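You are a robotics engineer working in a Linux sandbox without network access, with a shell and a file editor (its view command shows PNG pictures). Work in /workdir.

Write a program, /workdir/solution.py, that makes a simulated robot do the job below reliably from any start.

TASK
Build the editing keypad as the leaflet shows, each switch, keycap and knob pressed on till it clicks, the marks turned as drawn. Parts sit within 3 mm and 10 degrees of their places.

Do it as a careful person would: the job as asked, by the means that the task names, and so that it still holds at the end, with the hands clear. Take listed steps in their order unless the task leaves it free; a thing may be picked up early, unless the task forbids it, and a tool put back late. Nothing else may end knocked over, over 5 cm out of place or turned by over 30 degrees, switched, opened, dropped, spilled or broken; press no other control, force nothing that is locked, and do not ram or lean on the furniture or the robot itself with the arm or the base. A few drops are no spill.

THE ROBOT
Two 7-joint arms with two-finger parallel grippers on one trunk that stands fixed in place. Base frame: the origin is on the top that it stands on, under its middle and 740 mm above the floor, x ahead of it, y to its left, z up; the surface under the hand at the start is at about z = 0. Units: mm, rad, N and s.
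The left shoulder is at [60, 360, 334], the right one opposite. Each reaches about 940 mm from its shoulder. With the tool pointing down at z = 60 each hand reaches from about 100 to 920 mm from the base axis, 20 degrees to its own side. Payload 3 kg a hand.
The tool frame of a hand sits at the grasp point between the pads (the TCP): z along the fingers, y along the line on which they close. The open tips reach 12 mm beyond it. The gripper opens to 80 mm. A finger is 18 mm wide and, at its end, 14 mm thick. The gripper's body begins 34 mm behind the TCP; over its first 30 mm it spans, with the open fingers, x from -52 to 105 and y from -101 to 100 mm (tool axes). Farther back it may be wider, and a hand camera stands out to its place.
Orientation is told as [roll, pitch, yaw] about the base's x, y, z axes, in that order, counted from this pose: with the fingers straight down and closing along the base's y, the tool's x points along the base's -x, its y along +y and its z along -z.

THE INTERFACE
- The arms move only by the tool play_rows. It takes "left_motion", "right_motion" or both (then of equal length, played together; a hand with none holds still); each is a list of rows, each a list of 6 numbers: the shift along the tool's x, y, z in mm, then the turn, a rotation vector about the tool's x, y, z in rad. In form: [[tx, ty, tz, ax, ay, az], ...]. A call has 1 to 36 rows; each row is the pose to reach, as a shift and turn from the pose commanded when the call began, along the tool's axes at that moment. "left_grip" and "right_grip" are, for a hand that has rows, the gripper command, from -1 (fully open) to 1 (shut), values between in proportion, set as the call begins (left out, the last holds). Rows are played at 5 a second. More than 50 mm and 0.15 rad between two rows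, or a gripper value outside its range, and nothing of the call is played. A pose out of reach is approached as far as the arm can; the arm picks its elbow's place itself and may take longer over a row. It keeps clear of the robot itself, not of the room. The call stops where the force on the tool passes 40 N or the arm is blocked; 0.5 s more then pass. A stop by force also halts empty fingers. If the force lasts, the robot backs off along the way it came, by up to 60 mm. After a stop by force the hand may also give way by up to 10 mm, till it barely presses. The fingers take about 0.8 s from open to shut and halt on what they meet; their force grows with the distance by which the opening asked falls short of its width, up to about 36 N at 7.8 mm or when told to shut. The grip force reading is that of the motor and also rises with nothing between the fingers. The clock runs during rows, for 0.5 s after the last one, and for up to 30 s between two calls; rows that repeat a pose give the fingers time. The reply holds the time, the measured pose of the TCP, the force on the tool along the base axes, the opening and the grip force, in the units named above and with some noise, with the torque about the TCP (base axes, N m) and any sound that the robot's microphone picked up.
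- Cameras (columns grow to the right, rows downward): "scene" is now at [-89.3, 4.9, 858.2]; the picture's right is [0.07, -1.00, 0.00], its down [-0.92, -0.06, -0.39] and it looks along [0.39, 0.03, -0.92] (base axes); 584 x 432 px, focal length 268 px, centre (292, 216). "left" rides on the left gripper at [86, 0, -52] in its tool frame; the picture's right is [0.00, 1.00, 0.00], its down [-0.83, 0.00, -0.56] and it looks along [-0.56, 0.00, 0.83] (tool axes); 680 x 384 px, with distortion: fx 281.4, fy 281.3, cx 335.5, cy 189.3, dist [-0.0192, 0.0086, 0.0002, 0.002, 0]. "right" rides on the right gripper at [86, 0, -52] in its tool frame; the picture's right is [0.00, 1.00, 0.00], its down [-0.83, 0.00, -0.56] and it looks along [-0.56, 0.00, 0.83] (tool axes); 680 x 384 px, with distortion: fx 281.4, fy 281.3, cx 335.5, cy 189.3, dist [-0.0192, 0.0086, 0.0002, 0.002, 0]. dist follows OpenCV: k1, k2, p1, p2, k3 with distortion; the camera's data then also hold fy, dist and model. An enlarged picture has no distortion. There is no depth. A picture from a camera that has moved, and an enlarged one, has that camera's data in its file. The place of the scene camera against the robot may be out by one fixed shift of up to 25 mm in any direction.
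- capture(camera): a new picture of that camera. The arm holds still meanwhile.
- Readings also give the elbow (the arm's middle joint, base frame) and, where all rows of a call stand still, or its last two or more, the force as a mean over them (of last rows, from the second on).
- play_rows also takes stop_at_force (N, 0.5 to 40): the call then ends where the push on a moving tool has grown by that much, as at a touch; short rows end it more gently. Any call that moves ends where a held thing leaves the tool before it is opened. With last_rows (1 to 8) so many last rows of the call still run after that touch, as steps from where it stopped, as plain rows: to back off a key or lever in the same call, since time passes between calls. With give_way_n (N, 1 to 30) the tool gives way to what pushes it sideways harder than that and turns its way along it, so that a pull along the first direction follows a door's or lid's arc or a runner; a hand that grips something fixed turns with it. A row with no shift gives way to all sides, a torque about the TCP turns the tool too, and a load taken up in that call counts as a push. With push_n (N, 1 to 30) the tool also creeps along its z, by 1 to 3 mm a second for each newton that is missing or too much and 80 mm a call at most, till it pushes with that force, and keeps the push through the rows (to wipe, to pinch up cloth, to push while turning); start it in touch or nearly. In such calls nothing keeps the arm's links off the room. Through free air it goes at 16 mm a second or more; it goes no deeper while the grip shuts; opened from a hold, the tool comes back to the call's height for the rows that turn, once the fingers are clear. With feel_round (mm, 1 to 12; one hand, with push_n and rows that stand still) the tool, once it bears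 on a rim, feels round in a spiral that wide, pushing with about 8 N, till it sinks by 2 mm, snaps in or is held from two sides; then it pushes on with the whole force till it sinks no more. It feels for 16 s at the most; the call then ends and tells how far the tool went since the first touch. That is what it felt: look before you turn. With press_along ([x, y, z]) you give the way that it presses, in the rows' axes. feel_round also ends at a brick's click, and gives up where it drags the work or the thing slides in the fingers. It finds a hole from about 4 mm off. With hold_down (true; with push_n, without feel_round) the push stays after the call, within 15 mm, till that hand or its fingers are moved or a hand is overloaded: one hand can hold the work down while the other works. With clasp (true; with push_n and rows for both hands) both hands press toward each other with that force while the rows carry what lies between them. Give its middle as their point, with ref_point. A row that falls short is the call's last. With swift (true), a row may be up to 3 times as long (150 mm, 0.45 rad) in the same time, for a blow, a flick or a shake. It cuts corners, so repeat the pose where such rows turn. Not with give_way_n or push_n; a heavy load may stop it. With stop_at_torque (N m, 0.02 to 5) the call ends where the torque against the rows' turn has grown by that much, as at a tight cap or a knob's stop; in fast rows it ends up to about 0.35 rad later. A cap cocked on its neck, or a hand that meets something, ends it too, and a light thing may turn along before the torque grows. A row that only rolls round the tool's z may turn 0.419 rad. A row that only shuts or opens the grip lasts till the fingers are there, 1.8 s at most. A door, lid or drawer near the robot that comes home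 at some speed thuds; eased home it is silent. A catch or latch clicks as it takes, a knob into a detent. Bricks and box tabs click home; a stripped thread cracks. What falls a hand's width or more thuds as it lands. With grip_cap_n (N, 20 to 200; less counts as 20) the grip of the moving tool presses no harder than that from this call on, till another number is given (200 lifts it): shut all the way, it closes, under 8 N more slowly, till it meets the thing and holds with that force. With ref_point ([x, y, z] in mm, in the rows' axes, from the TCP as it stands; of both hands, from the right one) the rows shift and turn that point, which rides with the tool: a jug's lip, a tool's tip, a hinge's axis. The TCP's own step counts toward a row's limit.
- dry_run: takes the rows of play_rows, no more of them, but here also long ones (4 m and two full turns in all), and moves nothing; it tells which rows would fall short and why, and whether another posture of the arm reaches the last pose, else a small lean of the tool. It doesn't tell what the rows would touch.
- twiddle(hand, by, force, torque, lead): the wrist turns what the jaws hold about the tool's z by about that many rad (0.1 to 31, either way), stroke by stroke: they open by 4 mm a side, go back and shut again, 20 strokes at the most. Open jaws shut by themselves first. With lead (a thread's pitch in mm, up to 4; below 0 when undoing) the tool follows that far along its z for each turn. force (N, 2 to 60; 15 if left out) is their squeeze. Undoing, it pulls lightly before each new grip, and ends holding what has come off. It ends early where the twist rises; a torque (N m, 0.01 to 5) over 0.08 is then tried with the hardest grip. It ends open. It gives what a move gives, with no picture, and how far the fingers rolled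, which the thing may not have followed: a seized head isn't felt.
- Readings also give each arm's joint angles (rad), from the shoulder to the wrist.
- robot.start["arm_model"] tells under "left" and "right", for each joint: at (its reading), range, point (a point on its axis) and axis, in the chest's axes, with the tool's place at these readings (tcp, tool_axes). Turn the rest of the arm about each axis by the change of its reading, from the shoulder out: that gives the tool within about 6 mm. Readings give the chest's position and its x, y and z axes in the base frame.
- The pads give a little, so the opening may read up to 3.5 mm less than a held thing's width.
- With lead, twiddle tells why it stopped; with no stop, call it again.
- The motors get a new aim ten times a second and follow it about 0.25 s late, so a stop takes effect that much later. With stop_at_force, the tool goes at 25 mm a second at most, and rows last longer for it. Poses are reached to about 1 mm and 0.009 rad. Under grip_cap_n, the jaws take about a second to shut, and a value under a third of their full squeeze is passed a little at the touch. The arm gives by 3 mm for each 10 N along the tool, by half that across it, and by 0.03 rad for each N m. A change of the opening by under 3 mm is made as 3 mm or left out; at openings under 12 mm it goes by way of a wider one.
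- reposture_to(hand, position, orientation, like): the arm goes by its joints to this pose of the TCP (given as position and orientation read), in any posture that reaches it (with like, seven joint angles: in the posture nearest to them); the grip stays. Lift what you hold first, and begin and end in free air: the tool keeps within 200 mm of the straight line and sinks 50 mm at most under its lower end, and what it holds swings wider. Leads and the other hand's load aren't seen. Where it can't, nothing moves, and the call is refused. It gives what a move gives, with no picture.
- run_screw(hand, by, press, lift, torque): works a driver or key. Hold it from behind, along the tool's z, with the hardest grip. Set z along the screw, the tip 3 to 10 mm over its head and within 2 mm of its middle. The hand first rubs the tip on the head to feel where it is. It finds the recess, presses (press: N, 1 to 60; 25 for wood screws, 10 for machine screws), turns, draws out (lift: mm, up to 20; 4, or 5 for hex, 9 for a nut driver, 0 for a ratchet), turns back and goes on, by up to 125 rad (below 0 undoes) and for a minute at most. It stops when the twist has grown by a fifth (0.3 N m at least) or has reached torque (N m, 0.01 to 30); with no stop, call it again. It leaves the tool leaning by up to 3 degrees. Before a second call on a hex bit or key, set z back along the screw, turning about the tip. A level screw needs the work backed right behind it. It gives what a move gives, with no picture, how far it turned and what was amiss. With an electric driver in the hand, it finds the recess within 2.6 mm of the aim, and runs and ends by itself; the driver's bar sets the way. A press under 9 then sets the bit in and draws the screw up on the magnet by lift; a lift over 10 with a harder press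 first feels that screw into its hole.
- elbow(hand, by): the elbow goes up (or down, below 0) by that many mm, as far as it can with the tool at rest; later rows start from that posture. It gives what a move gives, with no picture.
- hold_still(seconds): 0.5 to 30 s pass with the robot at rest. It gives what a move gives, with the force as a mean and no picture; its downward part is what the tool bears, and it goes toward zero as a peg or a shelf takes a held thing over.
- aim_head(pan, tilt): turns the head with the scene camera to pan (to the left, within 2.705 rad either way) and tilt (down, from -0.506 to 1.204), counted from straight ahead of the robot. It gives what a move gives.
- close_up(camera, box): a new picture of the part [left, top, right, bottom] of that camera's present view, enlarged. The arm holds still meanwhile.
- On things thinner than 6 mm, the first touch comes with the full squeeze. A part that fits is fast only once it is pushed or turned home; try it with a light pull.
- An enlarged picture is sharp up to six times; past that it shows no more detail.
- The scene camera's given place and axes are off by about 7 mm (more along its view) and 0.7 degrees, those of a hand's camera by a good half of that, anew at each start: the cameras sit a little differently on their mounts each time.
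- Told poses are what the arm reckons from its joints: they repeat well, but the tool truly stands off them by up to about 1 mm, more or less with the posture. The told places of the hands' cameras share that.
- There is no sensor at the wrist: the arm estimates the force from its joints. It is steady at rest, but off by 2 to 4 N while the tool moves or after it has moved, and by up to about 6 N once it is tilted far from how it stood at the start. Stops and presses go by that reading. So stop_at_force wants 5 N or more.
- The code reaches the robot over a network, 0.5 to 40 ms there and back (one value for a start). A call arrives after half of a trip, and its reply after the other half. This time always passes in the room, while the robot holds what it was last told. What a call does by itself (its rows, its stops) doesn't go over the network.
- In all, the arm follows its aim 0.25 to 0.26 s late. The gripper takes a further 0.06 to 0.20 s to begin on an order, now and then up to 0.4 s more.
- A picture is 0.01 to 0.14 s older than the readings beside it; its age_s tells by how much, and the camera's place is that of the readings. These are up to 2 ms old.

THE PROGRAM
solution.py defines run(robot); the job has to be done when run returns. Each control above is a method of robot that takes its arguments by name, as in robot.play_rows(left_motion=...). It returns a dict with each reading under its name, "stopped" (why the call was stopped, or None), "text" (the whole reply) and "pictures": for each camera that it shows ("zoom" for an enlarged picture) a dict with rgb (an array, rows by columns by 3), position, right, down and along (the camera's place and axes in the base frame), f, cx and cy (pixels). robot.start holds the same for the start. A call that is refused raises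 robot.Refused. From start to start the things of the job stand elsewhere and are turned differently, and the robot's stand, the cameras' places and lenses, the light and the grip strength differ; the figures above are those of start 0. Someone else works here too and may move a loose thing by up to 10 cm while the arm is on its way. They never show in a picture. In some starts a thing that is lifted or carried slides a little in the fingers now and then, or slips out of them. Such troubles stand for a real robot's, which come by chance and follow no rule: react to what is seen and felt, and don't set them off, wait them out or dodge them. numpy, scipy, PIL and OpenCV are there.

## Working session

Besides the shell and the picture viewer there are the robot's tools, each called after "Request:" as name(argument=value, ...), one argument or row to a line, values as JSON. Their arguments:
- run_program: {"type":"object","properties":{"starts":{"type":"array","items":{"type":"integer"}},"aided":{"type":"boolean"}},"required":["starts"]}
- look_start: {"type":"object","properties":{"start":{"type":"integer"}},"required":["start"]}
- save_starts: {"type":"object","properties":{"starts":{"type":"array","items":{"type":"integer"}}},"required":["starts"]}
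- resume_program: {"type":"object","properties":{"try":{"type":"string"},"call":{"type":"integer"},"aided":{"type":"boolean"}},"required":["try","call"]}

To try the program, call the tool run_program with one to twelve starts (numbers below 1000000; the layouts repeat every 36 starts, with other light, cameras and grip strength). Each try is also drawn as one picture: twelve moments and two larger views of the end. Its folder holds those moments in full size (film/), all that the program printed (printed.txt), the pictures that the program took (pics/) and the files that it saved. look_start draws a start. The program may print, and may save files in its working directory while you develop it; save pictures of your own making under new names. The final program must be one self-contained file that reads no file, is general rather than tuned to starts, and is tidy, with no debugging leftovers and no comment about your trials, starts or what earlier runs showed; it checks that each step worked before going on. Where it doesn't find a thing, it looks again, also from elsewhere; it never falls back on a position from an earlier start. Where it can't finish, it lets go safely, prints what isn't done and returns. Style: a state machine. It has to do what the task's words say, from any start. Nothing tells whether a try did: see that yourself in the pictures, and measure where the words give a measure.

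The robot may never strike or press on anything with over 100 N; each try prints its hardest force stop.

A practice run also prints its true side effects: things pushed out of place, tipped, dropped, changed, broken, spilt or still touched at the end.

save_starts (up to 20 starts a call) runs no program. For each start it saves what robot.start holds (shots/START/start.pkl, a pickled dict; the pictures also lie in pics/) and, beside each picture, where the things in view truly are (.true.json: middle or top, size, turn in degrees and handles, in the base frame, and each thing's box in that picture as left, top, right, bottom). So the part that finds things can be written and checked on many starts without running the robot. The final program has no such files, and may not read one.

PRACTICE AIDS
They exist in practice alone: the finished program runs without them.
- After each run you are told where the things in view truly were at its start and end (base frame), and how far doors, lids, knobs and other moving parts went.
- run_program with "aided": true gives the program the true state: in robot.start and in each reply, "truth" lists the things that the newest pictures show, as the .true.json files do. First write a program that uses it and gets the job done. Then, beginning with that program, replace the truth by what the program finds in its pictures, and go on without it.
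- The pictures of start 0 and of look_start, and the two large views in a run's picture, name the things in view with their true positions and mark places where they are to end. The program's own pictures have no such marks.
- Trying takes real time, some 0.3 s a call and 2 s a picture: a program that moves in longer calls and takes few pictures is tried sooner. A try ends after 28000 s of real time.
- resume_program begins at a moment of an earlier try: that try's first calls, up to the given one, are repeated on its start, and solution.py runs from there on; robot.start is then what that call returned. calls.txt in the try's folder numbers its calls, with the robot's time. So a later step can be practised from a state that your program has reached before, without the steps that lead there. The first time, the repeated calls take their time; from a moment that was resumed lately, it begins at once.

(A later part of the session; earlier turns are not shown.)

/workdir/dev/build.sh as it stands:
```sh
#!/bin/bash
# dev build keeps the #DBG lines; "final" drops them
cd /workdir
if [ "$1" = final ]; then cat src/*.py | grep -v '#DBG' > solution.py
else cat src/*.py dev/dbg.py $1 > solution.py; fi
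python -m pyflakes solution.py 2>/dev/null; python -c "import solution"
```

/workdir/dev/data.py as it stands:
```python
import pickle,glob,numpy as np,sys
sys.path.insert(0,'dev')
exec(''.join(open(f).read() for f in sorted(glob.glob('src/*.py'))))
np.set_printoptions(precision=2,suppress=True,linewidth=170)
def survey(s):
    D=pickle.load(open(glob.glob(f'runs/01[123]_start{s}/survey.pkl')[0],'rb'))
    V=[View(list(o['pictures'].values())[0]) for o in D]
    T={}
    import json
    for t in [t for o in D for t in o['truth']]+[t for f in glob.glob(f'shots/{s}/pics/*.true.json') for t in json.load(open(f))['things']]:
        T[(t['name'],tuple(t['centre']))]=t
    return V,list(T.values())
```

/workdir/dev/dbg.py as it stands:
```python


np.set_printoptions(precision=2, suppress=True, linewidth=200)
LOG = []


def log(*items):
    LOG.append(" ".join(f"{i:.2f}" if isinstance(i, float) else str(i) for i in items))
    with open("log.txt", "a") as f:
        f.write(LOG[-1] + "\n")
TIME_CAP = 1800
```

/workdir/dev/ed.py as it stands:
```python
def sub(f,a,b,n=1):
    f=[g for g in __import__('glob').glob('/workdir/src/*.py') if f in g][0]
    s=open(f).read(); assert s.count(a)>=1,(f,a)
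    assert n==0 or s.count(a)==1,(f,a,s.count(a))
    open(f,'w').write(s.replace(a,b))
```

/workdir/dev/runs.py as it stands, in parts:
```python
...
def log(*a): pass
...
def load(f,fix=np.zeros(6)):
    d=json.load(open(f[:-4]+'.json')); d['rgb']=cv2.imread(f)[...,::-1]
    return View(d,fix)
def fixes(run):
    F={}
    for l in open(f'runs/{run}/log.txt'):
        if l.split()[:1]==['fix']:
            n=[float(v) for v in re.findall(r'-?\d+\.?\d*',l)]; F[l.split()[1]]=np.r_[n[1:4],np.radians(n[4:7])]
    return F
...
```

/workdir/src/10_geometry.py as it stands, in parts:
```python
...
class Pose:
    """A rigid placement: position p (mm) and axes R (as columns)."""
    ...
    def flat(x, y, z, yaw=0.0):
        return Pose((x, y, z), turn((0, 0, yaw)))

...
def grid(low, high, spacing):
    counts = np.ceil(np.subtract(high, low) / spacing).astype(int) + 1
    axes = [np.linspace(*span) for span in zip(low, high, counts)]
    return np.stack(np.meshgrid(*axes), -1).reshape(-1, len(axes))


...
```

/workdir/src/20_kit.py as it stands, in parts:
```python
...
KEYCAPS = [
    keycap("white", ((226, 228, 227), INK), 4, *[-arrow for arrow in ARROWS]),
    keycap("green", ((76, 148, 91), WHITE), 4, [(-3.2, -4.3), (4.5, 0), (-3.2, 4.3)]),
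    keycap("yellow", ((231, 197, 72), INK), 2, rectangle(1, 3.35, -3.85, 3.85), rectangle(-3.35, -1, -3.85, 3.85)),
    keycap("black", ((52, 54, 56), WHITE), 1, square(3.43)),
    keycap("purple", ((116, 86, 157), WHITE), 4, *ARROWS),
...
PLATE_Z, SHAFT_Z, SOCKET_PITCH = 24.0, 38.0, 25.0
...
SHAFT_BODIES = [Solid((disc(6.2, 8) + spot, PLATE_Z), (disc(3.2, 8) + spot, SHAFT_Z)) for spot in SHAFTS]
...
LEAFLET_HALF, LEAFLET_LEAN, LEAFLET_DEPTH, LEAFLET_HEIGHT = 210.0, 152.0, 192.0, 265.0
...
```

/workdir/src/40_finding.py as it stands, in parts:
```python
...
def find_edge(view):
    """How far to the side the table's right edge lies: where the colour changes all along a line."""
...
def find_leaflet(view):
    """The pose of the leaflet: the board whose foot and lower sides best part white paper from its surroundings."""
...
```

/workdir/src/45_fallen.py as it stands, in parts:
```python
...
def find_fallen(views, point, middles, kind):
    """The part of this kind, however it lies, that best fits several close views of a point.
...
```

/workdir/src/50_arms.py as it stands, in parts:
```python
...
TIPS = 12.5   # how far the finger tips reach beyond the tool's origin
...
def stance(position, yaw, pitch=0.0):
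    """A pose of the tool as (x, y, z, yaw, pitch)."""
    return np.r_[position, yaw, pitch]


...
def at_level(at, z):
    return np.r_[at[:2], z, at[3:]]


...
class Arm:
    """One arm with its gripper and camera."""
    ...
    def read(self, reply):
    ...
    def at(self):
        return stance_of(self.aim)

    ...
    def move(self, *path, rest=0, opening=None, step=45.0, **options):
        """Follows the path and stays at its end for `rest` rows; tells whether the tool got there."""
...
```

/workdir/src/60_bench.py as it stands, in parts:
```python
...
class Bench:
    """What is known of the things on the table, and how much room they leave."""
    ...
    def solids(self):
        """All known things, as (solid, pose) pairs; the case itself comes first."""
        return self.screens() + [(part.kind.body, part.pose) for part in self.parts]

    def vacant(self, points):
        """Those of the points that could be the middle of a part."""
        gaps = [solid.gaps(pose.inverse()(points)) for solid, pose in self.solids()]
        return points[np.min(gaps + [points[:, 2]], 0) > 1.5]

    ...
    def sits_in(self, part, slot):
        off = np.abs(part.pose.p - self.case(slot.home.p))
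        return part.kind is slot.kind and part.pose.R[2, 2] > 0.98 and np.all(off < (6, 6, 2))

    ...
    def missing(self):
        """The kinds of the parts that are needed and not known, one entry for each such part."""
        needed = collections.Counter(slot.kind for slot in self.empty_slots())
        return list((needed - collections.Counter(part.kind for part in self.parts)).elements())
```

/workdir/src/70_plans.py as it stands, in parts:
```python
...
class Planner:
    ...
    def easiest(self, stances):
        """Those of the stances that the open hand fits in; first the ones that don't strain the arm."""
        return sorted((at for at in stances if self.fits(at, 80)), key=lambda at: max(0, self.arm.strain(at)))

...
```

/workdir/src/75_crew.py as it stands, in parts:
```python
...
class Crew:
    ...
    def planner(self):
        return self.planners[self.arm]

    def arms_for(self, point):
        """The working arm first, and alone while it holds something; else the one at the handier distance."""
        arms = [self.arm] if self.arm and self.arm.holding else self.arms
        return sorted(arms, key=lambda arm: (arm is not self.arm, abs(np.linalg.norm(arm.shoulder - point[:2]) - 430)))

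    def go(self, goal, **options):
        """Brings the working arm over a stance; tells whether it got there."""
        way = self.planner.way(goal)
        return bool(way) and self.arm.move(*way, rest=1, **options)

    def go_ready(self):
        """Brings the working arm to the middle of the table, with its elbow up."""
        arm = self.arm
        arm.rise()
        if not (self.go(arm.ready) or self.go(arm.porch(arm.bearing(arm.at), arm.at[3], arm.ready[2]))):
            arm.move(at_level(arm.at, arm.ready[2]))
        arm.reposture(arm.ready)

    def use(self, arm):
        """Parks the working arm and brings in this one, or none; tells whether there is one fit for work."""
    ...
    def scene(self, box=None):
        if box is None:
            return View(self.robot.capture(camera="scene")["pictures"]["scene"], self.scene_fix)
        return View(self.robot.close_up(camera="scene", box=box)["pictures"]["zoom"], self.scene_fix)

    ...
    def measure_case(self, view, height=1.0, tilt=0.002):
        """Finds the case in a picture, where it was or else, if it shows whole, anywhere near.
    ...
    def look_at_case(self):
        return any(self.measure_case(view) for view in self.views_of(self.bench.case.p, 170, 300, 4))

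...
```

View /tmp/m.png

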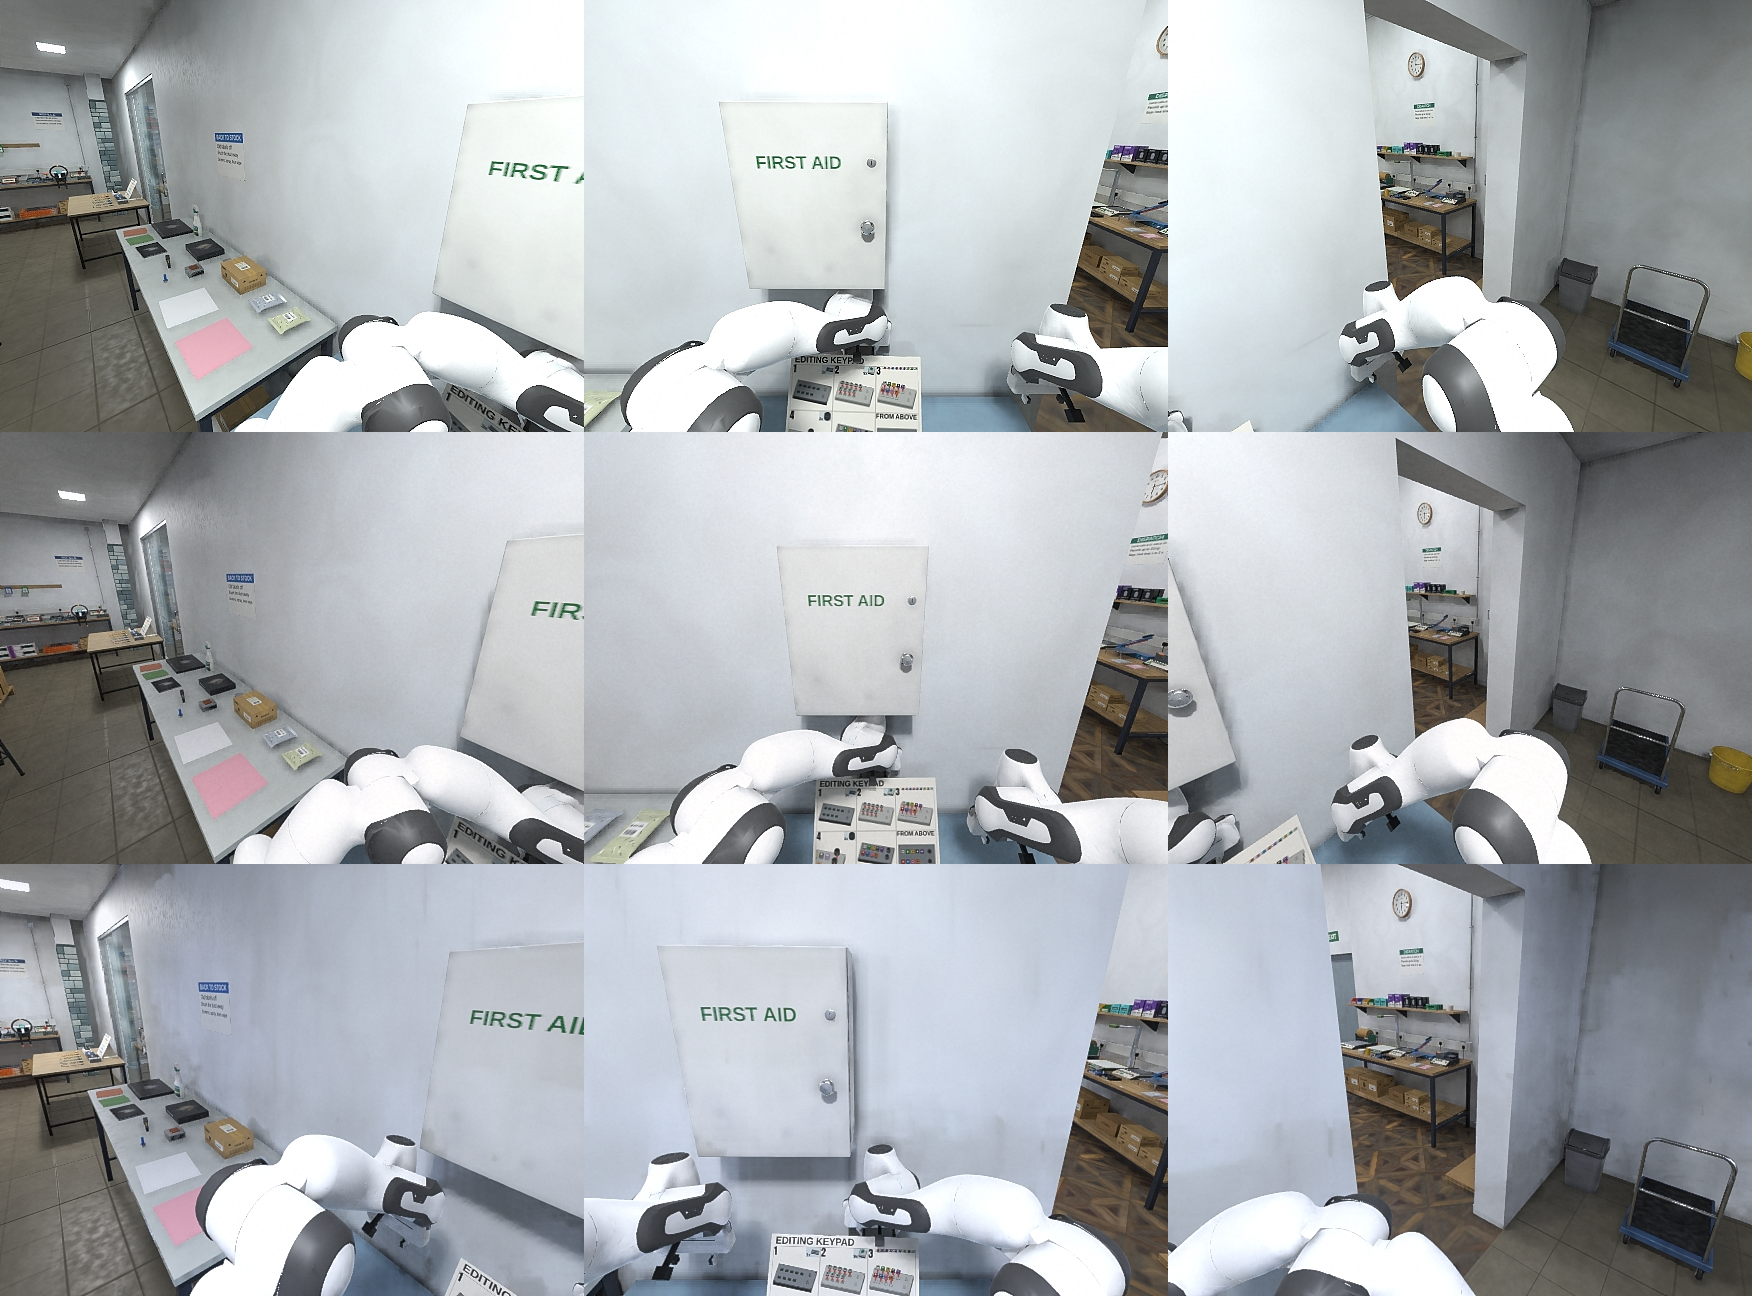

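```bash
cd /workdir && cat > /tmp/a.py <<'E'
exec(open('/workdir/dev/runs.py').read())
rows=[]
for d in sorted(glob.glob('shots/*'),key=lambda d:int(d.split('/')[1])):
    s=int(d.split('/')[1]); st=pickle.load(open(d+'/start.pkl','rb'))
    T=[t for f in glob.glob(d+'/pics/*.true.json')+glob.glob(d+'/*.true.json') for t in (lambda j: j if isinstance(j,list) else j.get('things',j))(json.load(open(f))) if 'leaflet' in t['name']]
    if not T: continue
    c=T[0]['centre']
    rows.append((s,c[0]+55.5,c[1],*st['left_position'],*st['right_position']))
R=np.array(rows); np.set_printoptions(suppress=True,linewidth=200,precision=0)
print(len(R)); print(R.min(0)); print(R.max(0))
for r in R:
    for k in (3,6):
        if r[k]>r[1]-45 and abs(r[k+1]-r[2])<270 and r[k+2]<290: print(int(r[0]),int(r[0])%36,'LR'[k>3],r[k]-r[1],r[k+1]-r[2],r[k+2])
E
python /tmp/a.py
```

```text
18
[   0.  552.   -4.  433.  -12.  247.  376. -456.  251.]
[ 19. 664. 263. 626. 452. 344. 646. -64. 353.]
0 0 L -30.899999999999977 139.4 246.6
```

```bash
cd /workdir && cat > /tmp/e.py <<'E'
import sys; sys.path.insert(0,'dev')
from ed import sub
sub('80_','''        """Draws the hands back over the leaflet's top and parks them out of the scene camera's way,
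        the left one clear of the wall beside the table."""
        left, right = self.arms
        for arm in self.arms:
            arm.move(at_level(arm.at, max(arm.at[2], LEAFLET_HEIGHT + TIPS + 17)), rest=1, step=5, stop_at_force=10)
            arm.move(np.r_[min(arm.at[0], 380), arm.at[1:]], rest=1)
        right.reposture(right.park)
''','''        """Draws the hands back over the leaflet's top and parks them out of the scene camera's way,
        the left one clear of the wall beside the table."""
        left, right = self.arms
        self.plans += 1
        if not all(arm.draw_back(LEAFLET_HEIGHT + TIPS + 17) for arm in self.arms):
            return self.clear_view if self.plans < 4 else None
        self.plans = 0
        right.reposture(right.park)
''')
sub('50_','''    def reposture(self, at):''','''    def draw_back(self, z):
        """Brings the hand from wherever it is toward the robot, at this height at least; tells whether nothing
        stopped it. Near the wall, where a cabinet hangs, it leans back as it rises, so that its top gets no higher."""
        def top(lean):
            return HAND_TOP @ (np.cos(lean), np.sin(lean))

        x, y, start, yaw, pitch = self.at
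        leans = np.linspace(-pitch, 0.8, 11)[1:] if x > 520 and start < z else []
        path = [stance((x, y, min(z, start - 1 + top(-pitch) - top(lean))), yaw, -lean) for lean in leans]
        self.move(*path, stance((min(x, 380), y, max(start, z)), yaw), rest=1, step=25)
        return not self.stopped

    def reposture(self, at):''')
sub('50_','''
# The gripper as blocks''','''HAND_TOP = np.array([300.0, 45.0])  # how far the rim at the top of the wrist lies behind the tool, and off its axis

# The gripper as blocks''')
sub('50_','''        except self.robot.Refused:
            log("   reposture refused")  #DBG
''','''        except self.robot.Refused:
            log("   reposture refused", np.array(self.joints), __import__("sys").exc_info()[1])  #DBG
''')
sub('80_','''        bench.leaflet = find_leaflet(whole)
''','''        bench.leaflet = find_leaflet(whole) or bench.leaflet
''')
sub('80_','''        self.scene_fix = fixed[0]
        whole = self.scene()
        bench.leaflet, bench.leaflet_margin, bench.right_edge = find_leaflet(whole), 9.0, find_edge(whole)
''','''        self.scene_fix = fixed[0]
        whole = self.scene()
        bench.right_edge, leaflet = find_edge(whole), find_leaflet(whole)
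        if leaflet:
            bench.leaflet, bench.leaflet_margin = leaflet, 9.0
''')
sub('80_','''"leaflet", bench.leaflet.p, float(np.degrees(bench.leaflet.yaw)))  #DBG''','''"leaflet", leaflet and (leaflet.p, float(np.degrees(leaflet.yaw))))  #DBG''')
sub('80_','''        self.bench.parts, self.bench.daring = [], 2.0 * self.surveys
        self.scan_table()
''','''        self.bench.parts, self.bench.daring = [], 2.0 * self.surveys
        self.calibrate_hands()
        self.scan_table()
''')
sub('80_','''        for each in self.arms:
            each.calibrated = False
        return self.setback''','''        for each in self.arms:
            each.calibrated = False
        self.calibrate_hands()
        return self.setback''')
sub('75_','''    def scan_table(self):''','''    def calibrate_hands(self):
        """Sees to both hands' cameras, since that works best while there is little on the case."""
        for arm in self.arms_for(self.bench.case.p):
            if not arm.calibrated:
                self.use(arm)

    def scan_table(self):''')
sub('75_','''            if any(self.go(at) for at in self.planner.easiest(stances)[:3]):
''','''            if arm.slouches:
                self.go_ready()
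            if any(self.go(at) for at in self.planner.easiest(stances)[:3]):
''')
sub('75_','''bench.case, arm.calibrated = Pose.flat(*case.p, case.yaw), bool(fixed)''','''bench.case, arm.calibrated = Pose.flat(*case.p, case.yaw), arm.fix.any()''')
sub('75_','''        centre = near[np.sum(odd, 0).argmax()]
        middles = bench.vacant(centre + grid((-9, -9, -9), (9, 9, 9), 1))
        kinds = {kind.group: kind for kind in bench.missing()}.values() if len(middles) else ()
        parts = [find_fallen(views, centre, middles, kind) for kind in kinds]
''','''        parts, kinds = [], {kind.group: kind for kind in bench.missing()}.values()
        # What lies squarely on a slot hardly looks odd, as its outline is much like that of what is under it.
        for centre in [near[np.sum(odd, 0).argmax()]] + [point] * bool(point[2] > PLATE_Z):
            middles = bench.vacant(centre + grid((-9, -9, -9), (9, 9, 9), 1))
            parts += [find_fallen(views, centre, middles, kind) for kind in kinds if len(middles)]
''')
sub('60_','''for solid, pose in self.solids()]
        return points''','''for solid, pose in self.solids() if solid not in SHAFT_BODIES]
        return points''')
sub('80_','''        job.tries += 1
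        if not self.measure_case(view):
            return self.carry if job.tries < 4 and self.look_at_case() and arm.holding else self.mishap
        case = self.bench.case
''','''        if not (self.measure_case(view) or job.case_seen):
            job.case_seen = self.look_at_case()
            return self.carry if job.case_seen and arm.holding else self.mishap
        case, job.case_seen, job.tries = self.bench.case, False, job.tries + 1
''')
sub('70_','''        self.way, self.tries = None, 0
''','''        self.way, self.tries = None, 0
        self.case_seen = False  # whether the case has just been measured from elsewhere than over the slot
''')
E
python /tmp/e.py && dev/build.sh && cat > /tmp/a.py <<'E'
exec(open('/workdir/dev/runs.py').read())
import time
run='034_start155'
st=pickle.load(open('shots/0/start.pkl','rb'))
class Fake: start=st
a=Arm(Fake,'left'); B=Bench([(60,360),(60,-360)] and [np.array([60,360.]),np.array([60,-360.])])
B.case=Pose.flat(189.05,-76.37,0.11,np.radians(88.49))
for s in B.slots[:9]+[B.slots[10],B.slots[12]]: s.filled=True
views=[load(f'runs/{run}/pics/{n}_zoom.png',fixes(run)['left']) for n in (849,852,860)]
for v in views: v.screens=B.solids()
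c=np.array([211.05,-124.06,36.67]); t=time.time()
p=find_fallen(views,c,B.vacant(c+grid((-9,-9,-9),(9,9,9),1)),KEYCAPS[6])
print(p.pose.p,p.score,p.pose.tilt,B.sits_in(p,B.slots[15]),B.case(B.slots[15].home.p),time.time()-t)
E
python /tmp/a.py; cat src/10_geometry.py | sed -n 1,137p | grep -n "class\|def "
```

```text
[ 210.96 -124.03   32.28] 0.9843400447427294 0.05237167848469741 True [ 210.81 -123.71   31.31] 0.9828131198883057
18:def wrap(angle, period=2 * np.pi):
22:def turn(vector):
26:def turn_vector(matrix):
30:class Pose:
33:    def __init__(self, p=(0, 0, 0), R=None):
38:    def flat(x, y, z, yaw=0.0):
41:    def __matmul__(self, other):
44:    def __call__(self, points):
47:    def inverse(self):
50:    def moved(self, shift):
53:    def nudged(self, step):
57:    def step_to(self, other):
62:    def yaw(self):
66:    def tilt(self):
70:def apart(one, other, radius=80.0):
79:def tool_pose(position, yaw, pitch=0.0):
83:def rectangle(x0, x1, y0, y1):
87:def square(half):
91:def disc(radius, sides=24):
96:def rounded(half, radius):
101:def at_height(outline, z):
105:def grid(low, high, spacing):
111:class Solid:
114:    def __init__(self, *levels):
120:    def gaps(self, points):
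124:    def gap(self, points):
127:    def hides(self, eye, points, grow=-0.08):
136:def prism(outline, bottom, top):
```

```bash
cd /workdir && cat > /tmp/e.py <<'E'
import sys; sys.path.insert(0,'dev')
from ed import sub
sub('75_','''        """Sees to both hands' cameras, since that works best while there is little on the case."""
        for arm in self.arms_for(self.bench.case.p):
            if not arm.calibrated:
''','''        """Gives each hand's camera its first calibration, which works best while there is little on the case."""
        for arm in self.arms_for(self.bench.case.p):
            if not arm.fix.any():
''')
E
python /tmp/e.py; sed -i 's/TIME_CAP = 1800/TIME_CAP = 2400/' dev/dbg.py; dev/build.sh
```

```text
(no output)
```

Request:
run_program(
  starts=[152,145,160,155,157,156,180,182,185,190,195,197],
)

```text
start 152: the program ran to its end; ended at 938 s after 950 calls; force stops 1, the hardest at 40 N; side effects: none; picture: runs/036_start152/film.png
truly, at the start (base frame, mm): keypad case middle [187.0, -74.0, 19.0], turned -23.0 degrees; red keycap middle [267.0, 52.0, 5.0], turned 1.0 degrees; pink keycap middle [196.0, -218.0, 5.0], turned -33.0 degrees; knurled knob middle [318.0, 102.0, 9.0], turned 60.0 degrees; knurled knob middle [59.0, -219.0, 9.0], turned -28.0 degrees; leaflet middle [599.0, 61.0, 133.0], turned -92.0 degrees
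truly, at the end (base frame, mm): keypad case middle [215.0, -84.0, 19.0], turned -21.0 degrees; white keycap middle [155.0, -38.0, 36.0], turned -22.0 degrees; key switch middle [202.0, -56.0, 27.0], turned -21.0 degrees; green keycap middle [178.0, -47.0, 36.0], turned -22.0 degrees; yellow keycap middle [202.0, -56.0, 36.0], turned 159.0 degrees; black keycap middle [225.0, -65.0, 36.0], turned -21.0 degrees; purple keycap middle [248.0, -74.0, 36.0], turned -21.0 degrees; key switch middle [225.0, -65.0, 27.0], turned -111.0 degrees; red keycap middle [139.0, -79.0, 36.0], turned -21.0 degrees; blue keycap middle [162.0, -88.0, 36.0], turned -22.0 degrees; key switch middle [248.0, -74.0, 27.0], turned 159.0 degrees; pink keycap middle [186.0, -97.0, 36.0], turned -22.0 degrees; orange keycap middle [209.0, -106.0, 36.0], turned -22.0 degrees; knurled knob middle [285.0, -88.0, 35.0], turned 51.0 degrees; knurled knob middle [269.0, -129.0, 35.0], turned -24.0 degrees
The keypad is built.

start 145: the program ran to its end; ended at 853 s after 842 calls; force stops 3, the hardest at 40 N; side effects: none; picture: runs/036_start145/film.png
truly, at the start (base frame, mm): keypad case middle [169.0, -67.0, 19.0], turned -128.0 degrees; white keycap middle [374.0, -93.0, 5.0], turned 157.0 degrees; black keycap middle [497.0, -252.0, 5.0], turned 2.0 degrees; red keycap middle [430.0, -176.0, 5.0], turned -113.0 degrees; knurled knob middle [302.0, 152.0, 9.0], turned -141.0 degrees; knurled knob middle [364.0, -245.0, 9.0], turned -60.0 degrees; leaflet middle [588.0, -4.0, 133.0], turned -89.0 degrees
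truly, at the end (base frame, mm): keypad case middle [181.0, -83.0, 19.0], turned -119.0 degrees; key switch middle [198.0, -96.0, 27.0], turned 62.0 degrees; yellow keycap middle [210.0, -74.0, 36.0], turned -119.0 degrees; black keycap middle [198.0, -96.0, 36.0], turned -28.0 degrees; purple keycap middle [186.0, -118.0, 36.0], turned -119.0 degrees; key switch middle [186.0, -118.0, 27.0], turned -119.0 degrees; pink keycap middle [171.0, -53.0, 36.0], turned -119.0 degrees; orange keycap middle [159.0, -75.0, 36.0], turned -29.0 degrees; knurled knob middle [129.0, -131.0, 35.0], turned -145.0 degrees; knurled knob middle [167.0, -152.0, 35.0], turned -58.0 degrees
The keypad is built.

start 160: the program ran to its end; ended at 798 s after 837 calls; force stops 4, the hardest at 40 N; side effects: none; picture: runs/036_start160/film.png
truly, at the start (base frame, mm): keypad case middle [239.0, 6.0, 19.0], turned 6.0 degrees; white keycap middle [398.0, 37.0, 5.0], turned -35.0 degrees; green keycap middle [185.0, -179.0, 5.0], turned -136.0 degrees; yellow keycap middle [323.0, -134.0, 5.0], turned -49.0 degrees; black keycap middle [177.0, 158.0, 5.0], turned -105.0 degrees; red keycap middle [345.0, -174.0, 5.0], turned -71.0 degrees; blue keycap middle [267.0, -168.0, 5.0], turned 60.0 degrees; key switch middle [77.0, 248.0, 8.0], turned -122.0 degrees; pink keycap middle [415.0, -113.0, 5.0], turned -101.0 degrees; orange keycap middle [352.0, 95.0, 5.0], turned 9.0 degrees; knurled knob middle [366.0, 343.0, 9.0], turned 108.0 degrees; knurled knob middle [235.0, -99.0, 9.0], turned 131.0 degrees; leaflet middle [587.0, 49.0, 133.0], turned -89.0 degrees
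truly, at the end (base frame, mm): keypad case middle [235.0, 10.0, 19.0], turned 4.0 degrees; key switch middle [187.0, 27.0, 27.0], turned 4.0 degrees; white keycap middle [162.0, 25.0, 36.0], turned 5.0 degrees; key switch middle [212.0, 29.0, 27.0], turned -86.0 degrees; green keycap middle [187.0, 27.0, 36.0], turned 4.0 degrees; key switch middle [165.0, -19.0, 27.0], turned 95.0 degrees; yellow keycap middle [212.0, 29.0, 36.0], turned 4.0 degrees; black keycap middle [236.0, 31.0, 36.0], turned -86.0 degrees; key switch middle [215.0, -15.0, 27.0], turned 95.0 degrees; purple keycap middle [261.0, 33.0, 36.0], turned 4.0 degrees; red keycap middle [165.0, -19.0, 36.0], turned -86.0 degrees; key switch middle [190.0, -17.0, 27.0], turned -86.0 degrees; blue keycap middle [190.0, -17.0, 36.0], turned 94.0 degrees; key switch middle [240.0, -13.0, 27.0], turned 94.0 degrees; pink keycap middle [215.0, -15.0, 36.0], turned 5.0 degrees; key switch middle [162.0, 25.0, 27.0], turned -86.0 degrees
The keypad is built.

start 155: the program ran to its end; ended at 1068 s after 1030 calls; force stops 0; side effects: none; picture: runs/036_start155/film.png
truly, at the start (base frame, mm): keypad case middle [188.0, -76.0, 19.0], turned 88.0 degrees; white keycap middle [450.0, -158.0, 5.0], turned -7.0 degrees; green keycap middle [268.0, 86.0, 5.0], turned 46.0 degrees; yellow keycap middle [427.0, 22.0, 5.0], turned -109.0 degrees; black keycap middle [397.0, -220.0, 5.0], turned 111.0 degrees; purple keycap middle [363.0, -117.0, 5.0], turned 170.0 degrees; key switch middle [433.0, 134.0, 8.0], turned -15.0 degrees; red keycap middle [506.0, -221.0, 5.0], turned 162.0 degrees; blue keycap middle [416.0, -259.0, 5.0], turned -108.0 degrees; pink keycap middle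 [463.0, -93.0, 5.0], turned -20.0 degrees; orange keycap middle [73.0, -183.0, 5.0], turned -59.0 degrees; knurled knob middle [382.0, -12.0, 9.0], turned -120.0 degrees; knurled knob middle [240.0, -260.0, 9.0], turned -4.0 degrees; leaflet middle [606.0, 27.0, 133.0], turned -90.0 degrees
truly, at the end (base frame, mm): keypad case middle [193.0, -75.0, 19.0], turned 89.0 degrees; white keycap middle [171.0, -147.0, 36.0], turned 90.0 degrees; green keycap middle [171.0, -122.0, 36.0], turned 89.0 degrees; yellow keycap middle [171.0, -97.0, 36.0], turned -91.0 degrees; black keycap middle [172.0, -72.0, 36.0], turned 89.0 degrees; purple keycap middle [172.0, -47.0, 36.0], turned 90.0 degrees; key switch middle [172.0, -47.0, 27.0], turned -91.0 degrees; red keycap middle [215.0, -148.0, 36.0], turned 89.0 degrees; blue keycap middle [215.0, -123.0, 36.0], turned -91.0 degrees; pink keycap middle [215.0, -98.0, 36.0], turned -91.0 degrees; orange keycap middle [216.0, -73.0, 36.0], turned -90.0 degrees; knurled knob middle [172.0, -8.0, 35.0], turned -120.0 degrees; knurled knob middle [216.0, -9.0, 35.0], turned -8.0 degrees
The keypad is built.

start 157: the program ran to its end; ended at 1284 s after 1191 calls; force stops 0; side effects: none; picture: runs/036_start157/film.png
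truly, at the start (base frame, mm): keypad case middle [216.0, 152.0, 19.0], turned -82.0 degrees; green keycap middle [405.0, -142.0, 5.0], turned 167.0 degrees; purple keycap middle [377.0, 81.0, 5.0], turned 116.0 degrees; key switch middle [415.0, 253.0, 8.0], turned -70.0 degrees; pink keycap middle [33.0, -184.0, 5.0], turned -176.0 degrees; knurled knob middle [312.0, 198.0, 9.0], turned 178.0 degrees; knurled knob middle [106.0, -18.0, 9.0], turned -20.0 degrees; leaflet middle [545.0, 263.0, 133.0], turned -92.0 degrees
truly, at the end (base frame, mm): keypad case middle [227.0, 135.0, 19.0], turned -91.0 degrees; key switch middle [249.0, 207.0, 27.0], turned 89.0 degrees; key switch middle [248.0, 132.0, 27.0], turned -1.0 degrees; green keycap middle [249.0, 182.0, 36.0], turned -91.0 degrees; yellow keycap middle [249.0, 157.0, 36.0], turned 89.0 degrees; key switch middle [249.0, 182.0, 27.0], turned 89.0 degrees; purple keycap middle [248.0, 107.0, 36.0], turned -91.0 degrees; key switch middle [248.0, 107.0, 27.0], turned -1.0 degrees; red keycap middle [205.0, 208.0, 36.0], turned -91.0 degrees; key switch middle [249.0, 157.0, 27.0], turned -91.0 degrees; blue keycap middle [205.0, 183.0, 36.0], turned -91.0 degrees; orange keycap middle [204.0, 133.0, 36.0], turned -1.0 degrees; knurled knob middle [203.0, 69.0, 35.0], turned 118.0 degrees; knurled knob middle [247.0, 68.0, 35.0], turned 64.0 degrees; leaflet middle [545.0, 263.0, 133.0], turned -92.0 degrees
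The keypad is built.

start 156: the program ran to its end; ended at 2507 s after 1990 calls; force stops 2, the hardest at 40 N; side effects: none; picture: runs/036_start156/film.png
truly, at the start (base frame, mm): keypad case middle [139.0, 194.0, 19.0], turned -111.0 degrees; purple keycap middle [186.0, -162.0, 5.0], turned 115.0 degrees; pink keycap middle [36.0, -117.0, 5.0], turned -104.0 degrees; orange keycap middle [5.0, 90.0, 5.0], turned 42.0 degrees; knurled knob middle [296.0, 235.0, 9.0], turned -18.0 degrees; knurled knob middle [349.0, 190.0, 9.0], turned -149.0 degrees; leaflet middle [497.0, 145.0, 133.0], turned -90.0 degrees
truly, at the end (base frame, mm): keypad case middle [199.0, 114.0, 19.0], turned -84.0 degrees; key switch middle [223.0, 88.0, 27.0], turned -84.0 degrees; white keycap middle [397.0, -143.0, 5.0], turned -11.0 degrees; key switch middle [172.0, 158.0, 27.0], turned -174.0 degrees; green keycap middle [215.0, 163.0, 36.0], turned -85.0 degrees; key switch middle [169.0, 183.0, 27.0], turned -174.0 degrees; yellow keycap middle [218.0, 138.0, 36.0], turned -85.0 degrees; key switch middle [220.0, 113.0, 27.0], turned 6.0 degrees; black keycap middle [220.0, 113.0, 36.0], turned -84.0 degrees; key switch middle [213.0, 187.0, 27.0], turned -84.0 degrees; purple keycap middle [223.0, 88.0, 36.0], turned -84.0 degrees; key switch middle [176.0, 109.0, 27.0], turned 5.0 degrees; red keycap middle [169.0, 183.0, 36.0], turned 6.0 degrees; key switch middle [174.0, 133.0, 27.0], turned 96.0 degrees; blue keycap middle [172.0, 158.0, 36.0], turned 6.0 degrees; key switch middle [218.0, 138.0, 27.0], turned 6.0 degrees
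Not done: white keycap, orange keycap, knob 1, knob 2

start 180: the program ran to its end; ended at 776 s after 829 calls; force stops 3, the hardest at 49 N; side effects: none; picture: runs/036_start180/film.png
truly, at the start (base frame, mm): keypad case middle [335.0, 165.0, 19.0], turned -165.0 degrees; black keycap middle [382.0, -91.0, 5.0], turned 94.0 degrees; key switch middle [408.0, 19.0, 8.0], turned 49.0 degrees; key switch middle [411.0, 303.0, 8.0], turned -102.0 degrees; key switch middle [395.0, 63.0, 8.0], turned 3.0 degrees; knurled knob middle [382.0, 362.0, 9.0], turned -111.0 degrees; knurled knob middle [232.0, -184.0, 9.0], turned 130.0 degrees; leaflet middle [601.0, 106.0, 133.0], turned -92.0 degrees
truly, at the end (base frame, mm): keypad case middle [334.0, 163.0, 19.0], turned -165.0 degrees; white keycap middle [409.0, 161.0, 36.0], turned -165.0 degrees; key switch middle [325.0, 185.0, 27.0], turned -165.0 degrees; green keycap middle [385.0, 155.0, 36.0], turned -165.0 degrees; yellow keycap middle [360.0, 149.0, 36.0], turned 15.0 degrees; purple keycap middle [312.0, 136.0, 36.0], turned -165.0 degrees; key switch middle [312.0, 136.0, 27.0], turned 15.0 degrees; red keycap middle [398.0, 204.0, 36.0], turned 14.0 degrees; blue keycap middle [374.0, 197.0, 36.0], turned 105.0 degrees; orange keycap middle [325.0, 185.0, 36.0], turned 15.0 degrees; knurled knob middle [274.0, 126.0, 35.0], turned -97.0 degrees; knurled knob middle [263.0, 169.0, 35.0], turned 158.0 degrees
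The keypad is built.

start 182: the program ran to its end; ended at 914 s after 918 calls; force stops 2, the hardest at 40 N; side effects: none; picture: runs/036_start182/film.png
truly, at the start (base frame, mm): keypad case middle [329.0, 152.0, 19.0], turned 86.0 degrees; green keycap middle [416.0, 15.0, 5.0], turned 45.0 degrees; key switch middle [408.0, 308.0, 8.0], turned -119.0 degrees; red keycap middle [461.0, 26.0, 5.0], turned -65.0 degrees; knurled knob middle [280.0, 306.0, 9.0], turned -56.0 degrees; knurled knob middle [209.0, -170.0, 9.0], turned 169.0 degrees; leaflet middle [606.0, 179.0, 133.0], turned -90.0 degrees
truly, at the end (base frame, mm): keypad case middle [326.0, 152.0, 19.0], turned 86.0 degrees; white keycap middle [301.0, 82.0, 36.0], turned 86.0 degrees; green keycap middle [302.0, 107.0, 36.0], turned 86.0 degrees; black keycap middle [306.0, 156.0, 36.0], turned 176.0 degrees; purple keycap middle [307.0, 181.0, 36.0], turned 86.0 degrees; red keycap middle [344.0, 79.0, 36.0], turned 176.0 degrees; blue keycap middle [346.0, 103.0, 36.0], turned 86.0 degrees; key switch middle [307.0, 181.0, 27.0], turned 86.0 degrees; pink keycap middle [348.0, 128.0, 36.0], turned -94.0 degrees; knurled knob middle [310.0, 220.0, 35.0], turned 14.0 degrees; knurled knob middle [354.0, 217.0, 35.0], turned 165.0 degrees
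The keypad is built.

start 185: the program ran to its end; ended at 793 s after 826 calls; force stops 2, the hardest at 40 N; side effects: none; picture: runs/036_start185/film.png
truly, at the start (base frame, mm): keypad case middle [219.0, -44.0, 19.0], turned 162.0 degrees; green keycap middle [355.0, -229.0, 5.0], turned 50.0 degrees; pink keycap middle [418.0, -301.0, 5.0], turned 24.0 degrees; knurled knob middle [210.0, 340.0, 9.0], turned -19.0 degrees; knurled knob middle [314.0, 83.0, 9.0], turned 43.0 degrees; leaflet middle [572.0, 29.0, 133.0], turned -86.0 degrees
truly, at the end (base frame, mm): keypad case middle [226.0, -44.0, 19.0], turned 161.0 degrees; white keycap middle [287.0, -87.0, 36.0], turned 161.0 degrees; key switch middle [192.0, -54.0, 27.0], turned 161.0 degrees; green keycap middle [264.0, -79.0, 36.0], turned 161.0 degrees; black keycap middle [216.0, -63.0, 36.0], turned -109.0 degrees; purple keycap middle [192.0, -54.0, 36.0], turned 161.0 degrees; red keycap middle [301.0, -45.0, 36.0], turned 72.0 degrees; blue keycap middle [278.0, -37.0, 36.0], turned -109.0 degrees; pink keycap middle [254.0, -29.0, 36.0], turned -19.0 degrees; knurled knob middle [170.0, 0.0, 35.0], turned -166.0 degrees; knurled knob middle [156.0, -42.0, 35.0], turned 39.0 degrees
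The keypad is built.

start 190: the program ran to its end; ended at 721 s after 716 calls; force stops 0; side effects: none; picture: runs/036_start190/film.png
truly, at the start (base frame, mm): keypad case middle [280.0, 90.0, 19.0], turned -90.0 degrees; key switch middle [422.0, 279.0, 8.0], turned 74.0 degrees; key switch middle [428.0, 40.0, 8.0], turned 36.0 degrees; purple keycap middle [269.0, -124.0, 5.0], turned -86.0 degrees; key switch middle [418.0, 180.0, 8.0], turned -135.0 degrees; red keycap middle [202.0, -79.0, 5.0], turned 77.0 degrees; key switch middle [479.0, 271.0, 8.0], turned -101.0 degrees; pink keycap middle [412.0, 141.0, 5.0], turned -28.0 degrees; knurled knob middle [250.0, -79.0, 9.0], turned -174.0 degrees; knurled knob middle [455.0, -128.0, 9.0], turned -19.0 degrees; leaflet middle [590.0, 1.0, 133.0], turned -91.0 degrees
truly, at the end (base frame, mm): keypad case middle [274.0, 90.0, 19.0], turned -89.0 degrees; key switch middle [295.0, 112.0, 27.0], turned 92.0 degrees; white keycap middle [293.0, 162.0, 36.0], turned -89.0 degrees; key switch middle [249.0, 161.0, 27.0], turned 91.0 degrees; green keycap middle [294.0, 137.0, 36.0], turned -89.0 degrees; key switch middle [251.0, 111.0, 27.0], turned 91.0 degrees; yellow keycap middle [295.0, 112.0, 36.0], turned 91.0 degrees; key switch middle [251.0, 86.0, 27.0], turned 91.0 degrees; black keycap middle [295.0, 87.0, 36.0], turned 91.0 degrees; key switch middle [293.0, 162.0, 27.0], turned 92.0 degrees; purple keycap middle [296.0, 62.0, 36.0], turned -88.0 degrees; key switch middle [296.0, 62.0, 27.0], turned -179.0 degrees; red keycap middle [249.0, 161.0, 36.0], turned 92.0 degrees; key switch middle [294.0, 137.0, 27.0], turned 91.0 degrees; blue keycap middle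 [250.0, 136.0, 36.0], turned 1.0 degrees; key switch middle [250.0, 136.0, 27.0], turned -179.0 degrees
The keypad is built.

start 195: the program ran to its end; ended at 969 s after 914 calls; force stops 1, the hardest at 40 N; side effects: none; picture: runs/036_start195/film.png
truly, at the start (base frame, mm): keypad case middle [302.0, 64.0, 19.0], turned -105.0 degrees; white keycap middle [396.0, -256.0, 5.0], turned 31.0 degrees; green keycap middle [109.0, -50.0, 5.0], turned -80.0 degrees; yellow keycap middle [212.0, -169.0, 5.0], turned -57.0 degrees; key switch middle [80.0, 224.0, 8.0], turned 11.0 degrees; black keycap middle [161.0, -85.0, 5.0], turned 158.0 degrees; key switch middle [328.0, 330.0, 8.0], turned -34.0 degrees; purple keycap middle [232.0, -249.0, 5.0], turned 30.0 degrees; red keycap middle [417.0, -150.0, 5.0], turned 160.0 degrees; blue keycap middle [196.0, 48.0, 5.0], turned 115.0 degrees; pink keycap middle [171.0, -268.0, 5.0], turned 55.0 degrees; key switch middle [319.0, 253.0, 8.0], turned -99.0 degrees; orange keycap middle [305.0, -231.0, 5.0], turned -117.0 degrees; knurled knob middle [441.0, 280.0, 9.0], turned -120.0 degrees; knurled knob middle [252.0, -80.0, 9.0], turned -136.0 degrees; leaflet middle [547.0, 36.0, 133.0], turned -88.0 degrees
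truly, at the end (base frame, mm): keypad case middle [299.0, 63.0, 19.0], turned -104.0 degrees; key switch middle [282.0, 90.0, 27.0], turned -104.0 degrees; white keycap middle [337.0, 128.0, 36.0], turned -104.0 degrees; green keycap middle [331.0, 104.0, 36.0], turned -104.0 degrees; key switch middle [325.0, 80.0, 27.0], turned -14.0 degrees; yellow keycap middle [325.0, 80.0, 36.0], turned -104.0 degrees; key switch middle [288.0, 115.0, 27.0], turned -14.0 degrees; black keycap middle [318.0, 55.0, 36.0], turned 166.0 degrees; key switch middle [312.0, 31.0, 27.0], turned -14.0 degrees; purple keycap middle [312.0, 31.0, 36.0], turned -104.0 degrees; key switch middle [294.0, 139.0, 27.0], turned -14.0 degrees; red keycap middle [294.0, 139.0, 36.0], turned -104.0 degrees; key switch middle [276.0, 66.0, 27.0], turned -104.0 degrees; blue keycap middle [288.0, 115.0, 36.0], turned 76.0 degrees; key switch middle [331.0, 104.0, 27.0], turned 76.0 degrees; pink keycap middle [282.0, 90.0, 36.0], turned 76.0 degrees
The keypad is built.

start 197: the program ran to its end; ended at 1211 s after 1096 calls; force stops 3, the hardest at 40 N; side effects: none; picture: runs/036_start197/film.png
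truly, at the start (base frame, mm): keypad case middle [225.0, 112.0, 19.0], turned -86.0 degrees; key switch middle [437.0, 131.0, 8.0], turned -104.0 degrees; black keycap middle [464.0, -65.0, 5.0], turned -9.0 degrees; key switch middle [516.0, 401.0, 8.0], turned 93.0 degrees; red keycap middle [430.0, 40.0, 5.0], turned 64.0 degrees; key switch middle [385.0, -2.0, 8.0], turned -19.0 degrees; key switch middle [420.0, 407.0, 8.0], turned -83.0 degrees; pink keycap middle [385.0, -106.0, 5.0], turned 93.0 degrees; knurled knob middle [185.0, 330.0, 9.0], turned -135.0 degrees; knurled knob middle [346.0, -147.0, 9.0], turned -96.0 degrees; leaflet middle [595.0, 90.0, 133.0], turned -89.0 degrees
truly, at the end (base frame, mm): keypad case middle [224.0, 116.0, 19.0], turned -86.0 degrees; white keycap middle [240.0, 190.0, 36.0], turned -86.0 degrees; key switch middle [241.0, 165.0, 27.0], turned -176.0 degrees; key switch middle [243.0, 140.0, 27.0], turned 4.0 degrees; key switch middle [240.0, 190.0, 27.0], turned 94.0 degrees; purple keycap middle [247.0, 90.0, 36.0], turned -86.0 degrees; key switch middle [247.0, 90.0, 27.0], turned -86.0 degrees; knurled knob middle [206.0, 48.0, 35.0], turned 139.0 degrees; knurled knob middle [250.0, 51.0, 35.0], turned -92.0 degrees
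The keypad is built.
```

```bash
cd /workdir; for s in 152 145 160; do head -3 runs/036_start$s/log.txt | cut -c1-150; grep -m1 scene runs/036_start$s/log.txt | sed 's/.*leaflet//'; done; python dev/brief.py "runs/036_start156" odd | cut -c1-200; python dev/brief.py "runs/036_start1[4589][02357]" odd | grep -c . ; grep -h "refused" runs/036_start*/log.txt | cut -c1-300 | head
```

```text
clear_view 0.00
find_case 12.50
      x left [175.   -70.    90.    -4.21   0.  ] 1 row 6, 7, 8 (row 6: the arm would meet the robot's body; short by 6.0 mm and 1.082 rad; another po
 (array([503.51,  66.69,  -0.  ]), -1.5698116942018687)
clear_view 0.00
find_case 12.50
      x left [156.67 -63.33  90.    -4.25   0.  ] 1 row 6, 7, 8 (row 6: the arm would meet the robot's body; short by 6.0 mm and 1.134 rad; another po
 (array([492.23,  -5.1 ,   0.  ]), 0.5981478354113665)
clear_view 0.00
find_case 14.70
      x right [230.    16.67  90.     4.05   0.  ] 1 row 5, 6, 7 (row 5: the arm would meet the robot's body; short by 5.0 mm and 1.1 rad; another pos
 (array([488.67,  46.97,   0.  ]), 1.961606137120418)
== runs/036_start156
 <find_case> <survey> <search> S <search> S
145 x37 r yell(257,158)>Non z0.0 w17.1
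174 r swit(257,236)>Non z0.4 w14.7
198 r case(114,132)>Non <slide> z-0.1 w49.7
229 x15 r case(158,110)>Non <slide> z-0.4 w49.7
334 r swit(259,-10)>s2 z0.4 w14.7 h0.8,-0.5/0.7 T0.4 C0.6 C3.2 <!!> H-0.2* a1.1/0.8
364 r swit(273,368)>s3 z0.2 w14.7 <DROP> <search> S S E[sw z0.2 t77 0.81]
399 x10 r swit(314,90,-0.3)>Non z0.3 w15.0
578 l swit(206,328,0.8)>Non z-0.4 w15.0 <ASIDE>
609 x20 l swit(216,332,0.6)>Non z-0.6 w15.0
684 x15 l swit(194,394,0.8)>Non z-0.2 w15.0
769 l swit(224,455,-0.5)>Non z0.5 w14.7
864 l swit(79,487,0.8)>Non z0.3 w14.7
1022 r blue(269,114)>blu z0.5 w17.1 h1.6,-0.1/1.0 <!!> <DROP> <search> S S E[bl z2.5 t117 0.31;bl z30.4 t2 0.96] H-0.8 H-0.8 a0.3/1.0
1074 x18 l purp(185,-162)>Non z-0.4 w17.1
1113 x9 r purp(378,-200)>Non z0.7 w17.1
1202 x2 l pink(37,-117,0.3)>Non z-0.1 w17.1
1268 r oran(3,89,-0.5)>Non z0.2 w17.1 <ASTRAY>
1300 x2 r oran(253,-50)>ora z-0.1 w17.1 h1.2,1.5/1.0 <DROP> <search> S S S E[or z1.1 t141 0.37;or z20.7 t122 0.39] S E[or z19.2 t100 0.21] E[or z11.1 t110 0.25] S E[or z-11.1 t73 0.24] S S E[or z21.4 
129
   reposture refused [-1.14  0.6   2.31  2.88 -0.62  0.8  -1.95] it found no way there; nothing moved
   reposture refused [-1.12  0.67  2.21  2.87 -0.72  0.86 -2.04] it found no way there; nothing moved
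   reposture refused [-1.47  0.11  2.39  2.54 -0.12  0.68  1.02] it found no way there; nothing moved
   reposture refused [-0.92  0.29  1.82  2.53 -0.43  0.73  1.25] it found no way there; nothing moved
   reposture refused [ 2.62  0.73 -1.68  2.49  0.92  0.99  0.28] it found no way there; nothing moved
   reposture refused [-1.48  0.1   2.4   2.54 -0.1   0.68  0.99] it found no way there; nothing moved
   reposture refused [-1.48  0.1   2.4   2.54 -0.1   0.68  0.99] it found no way there; nothing moved
```

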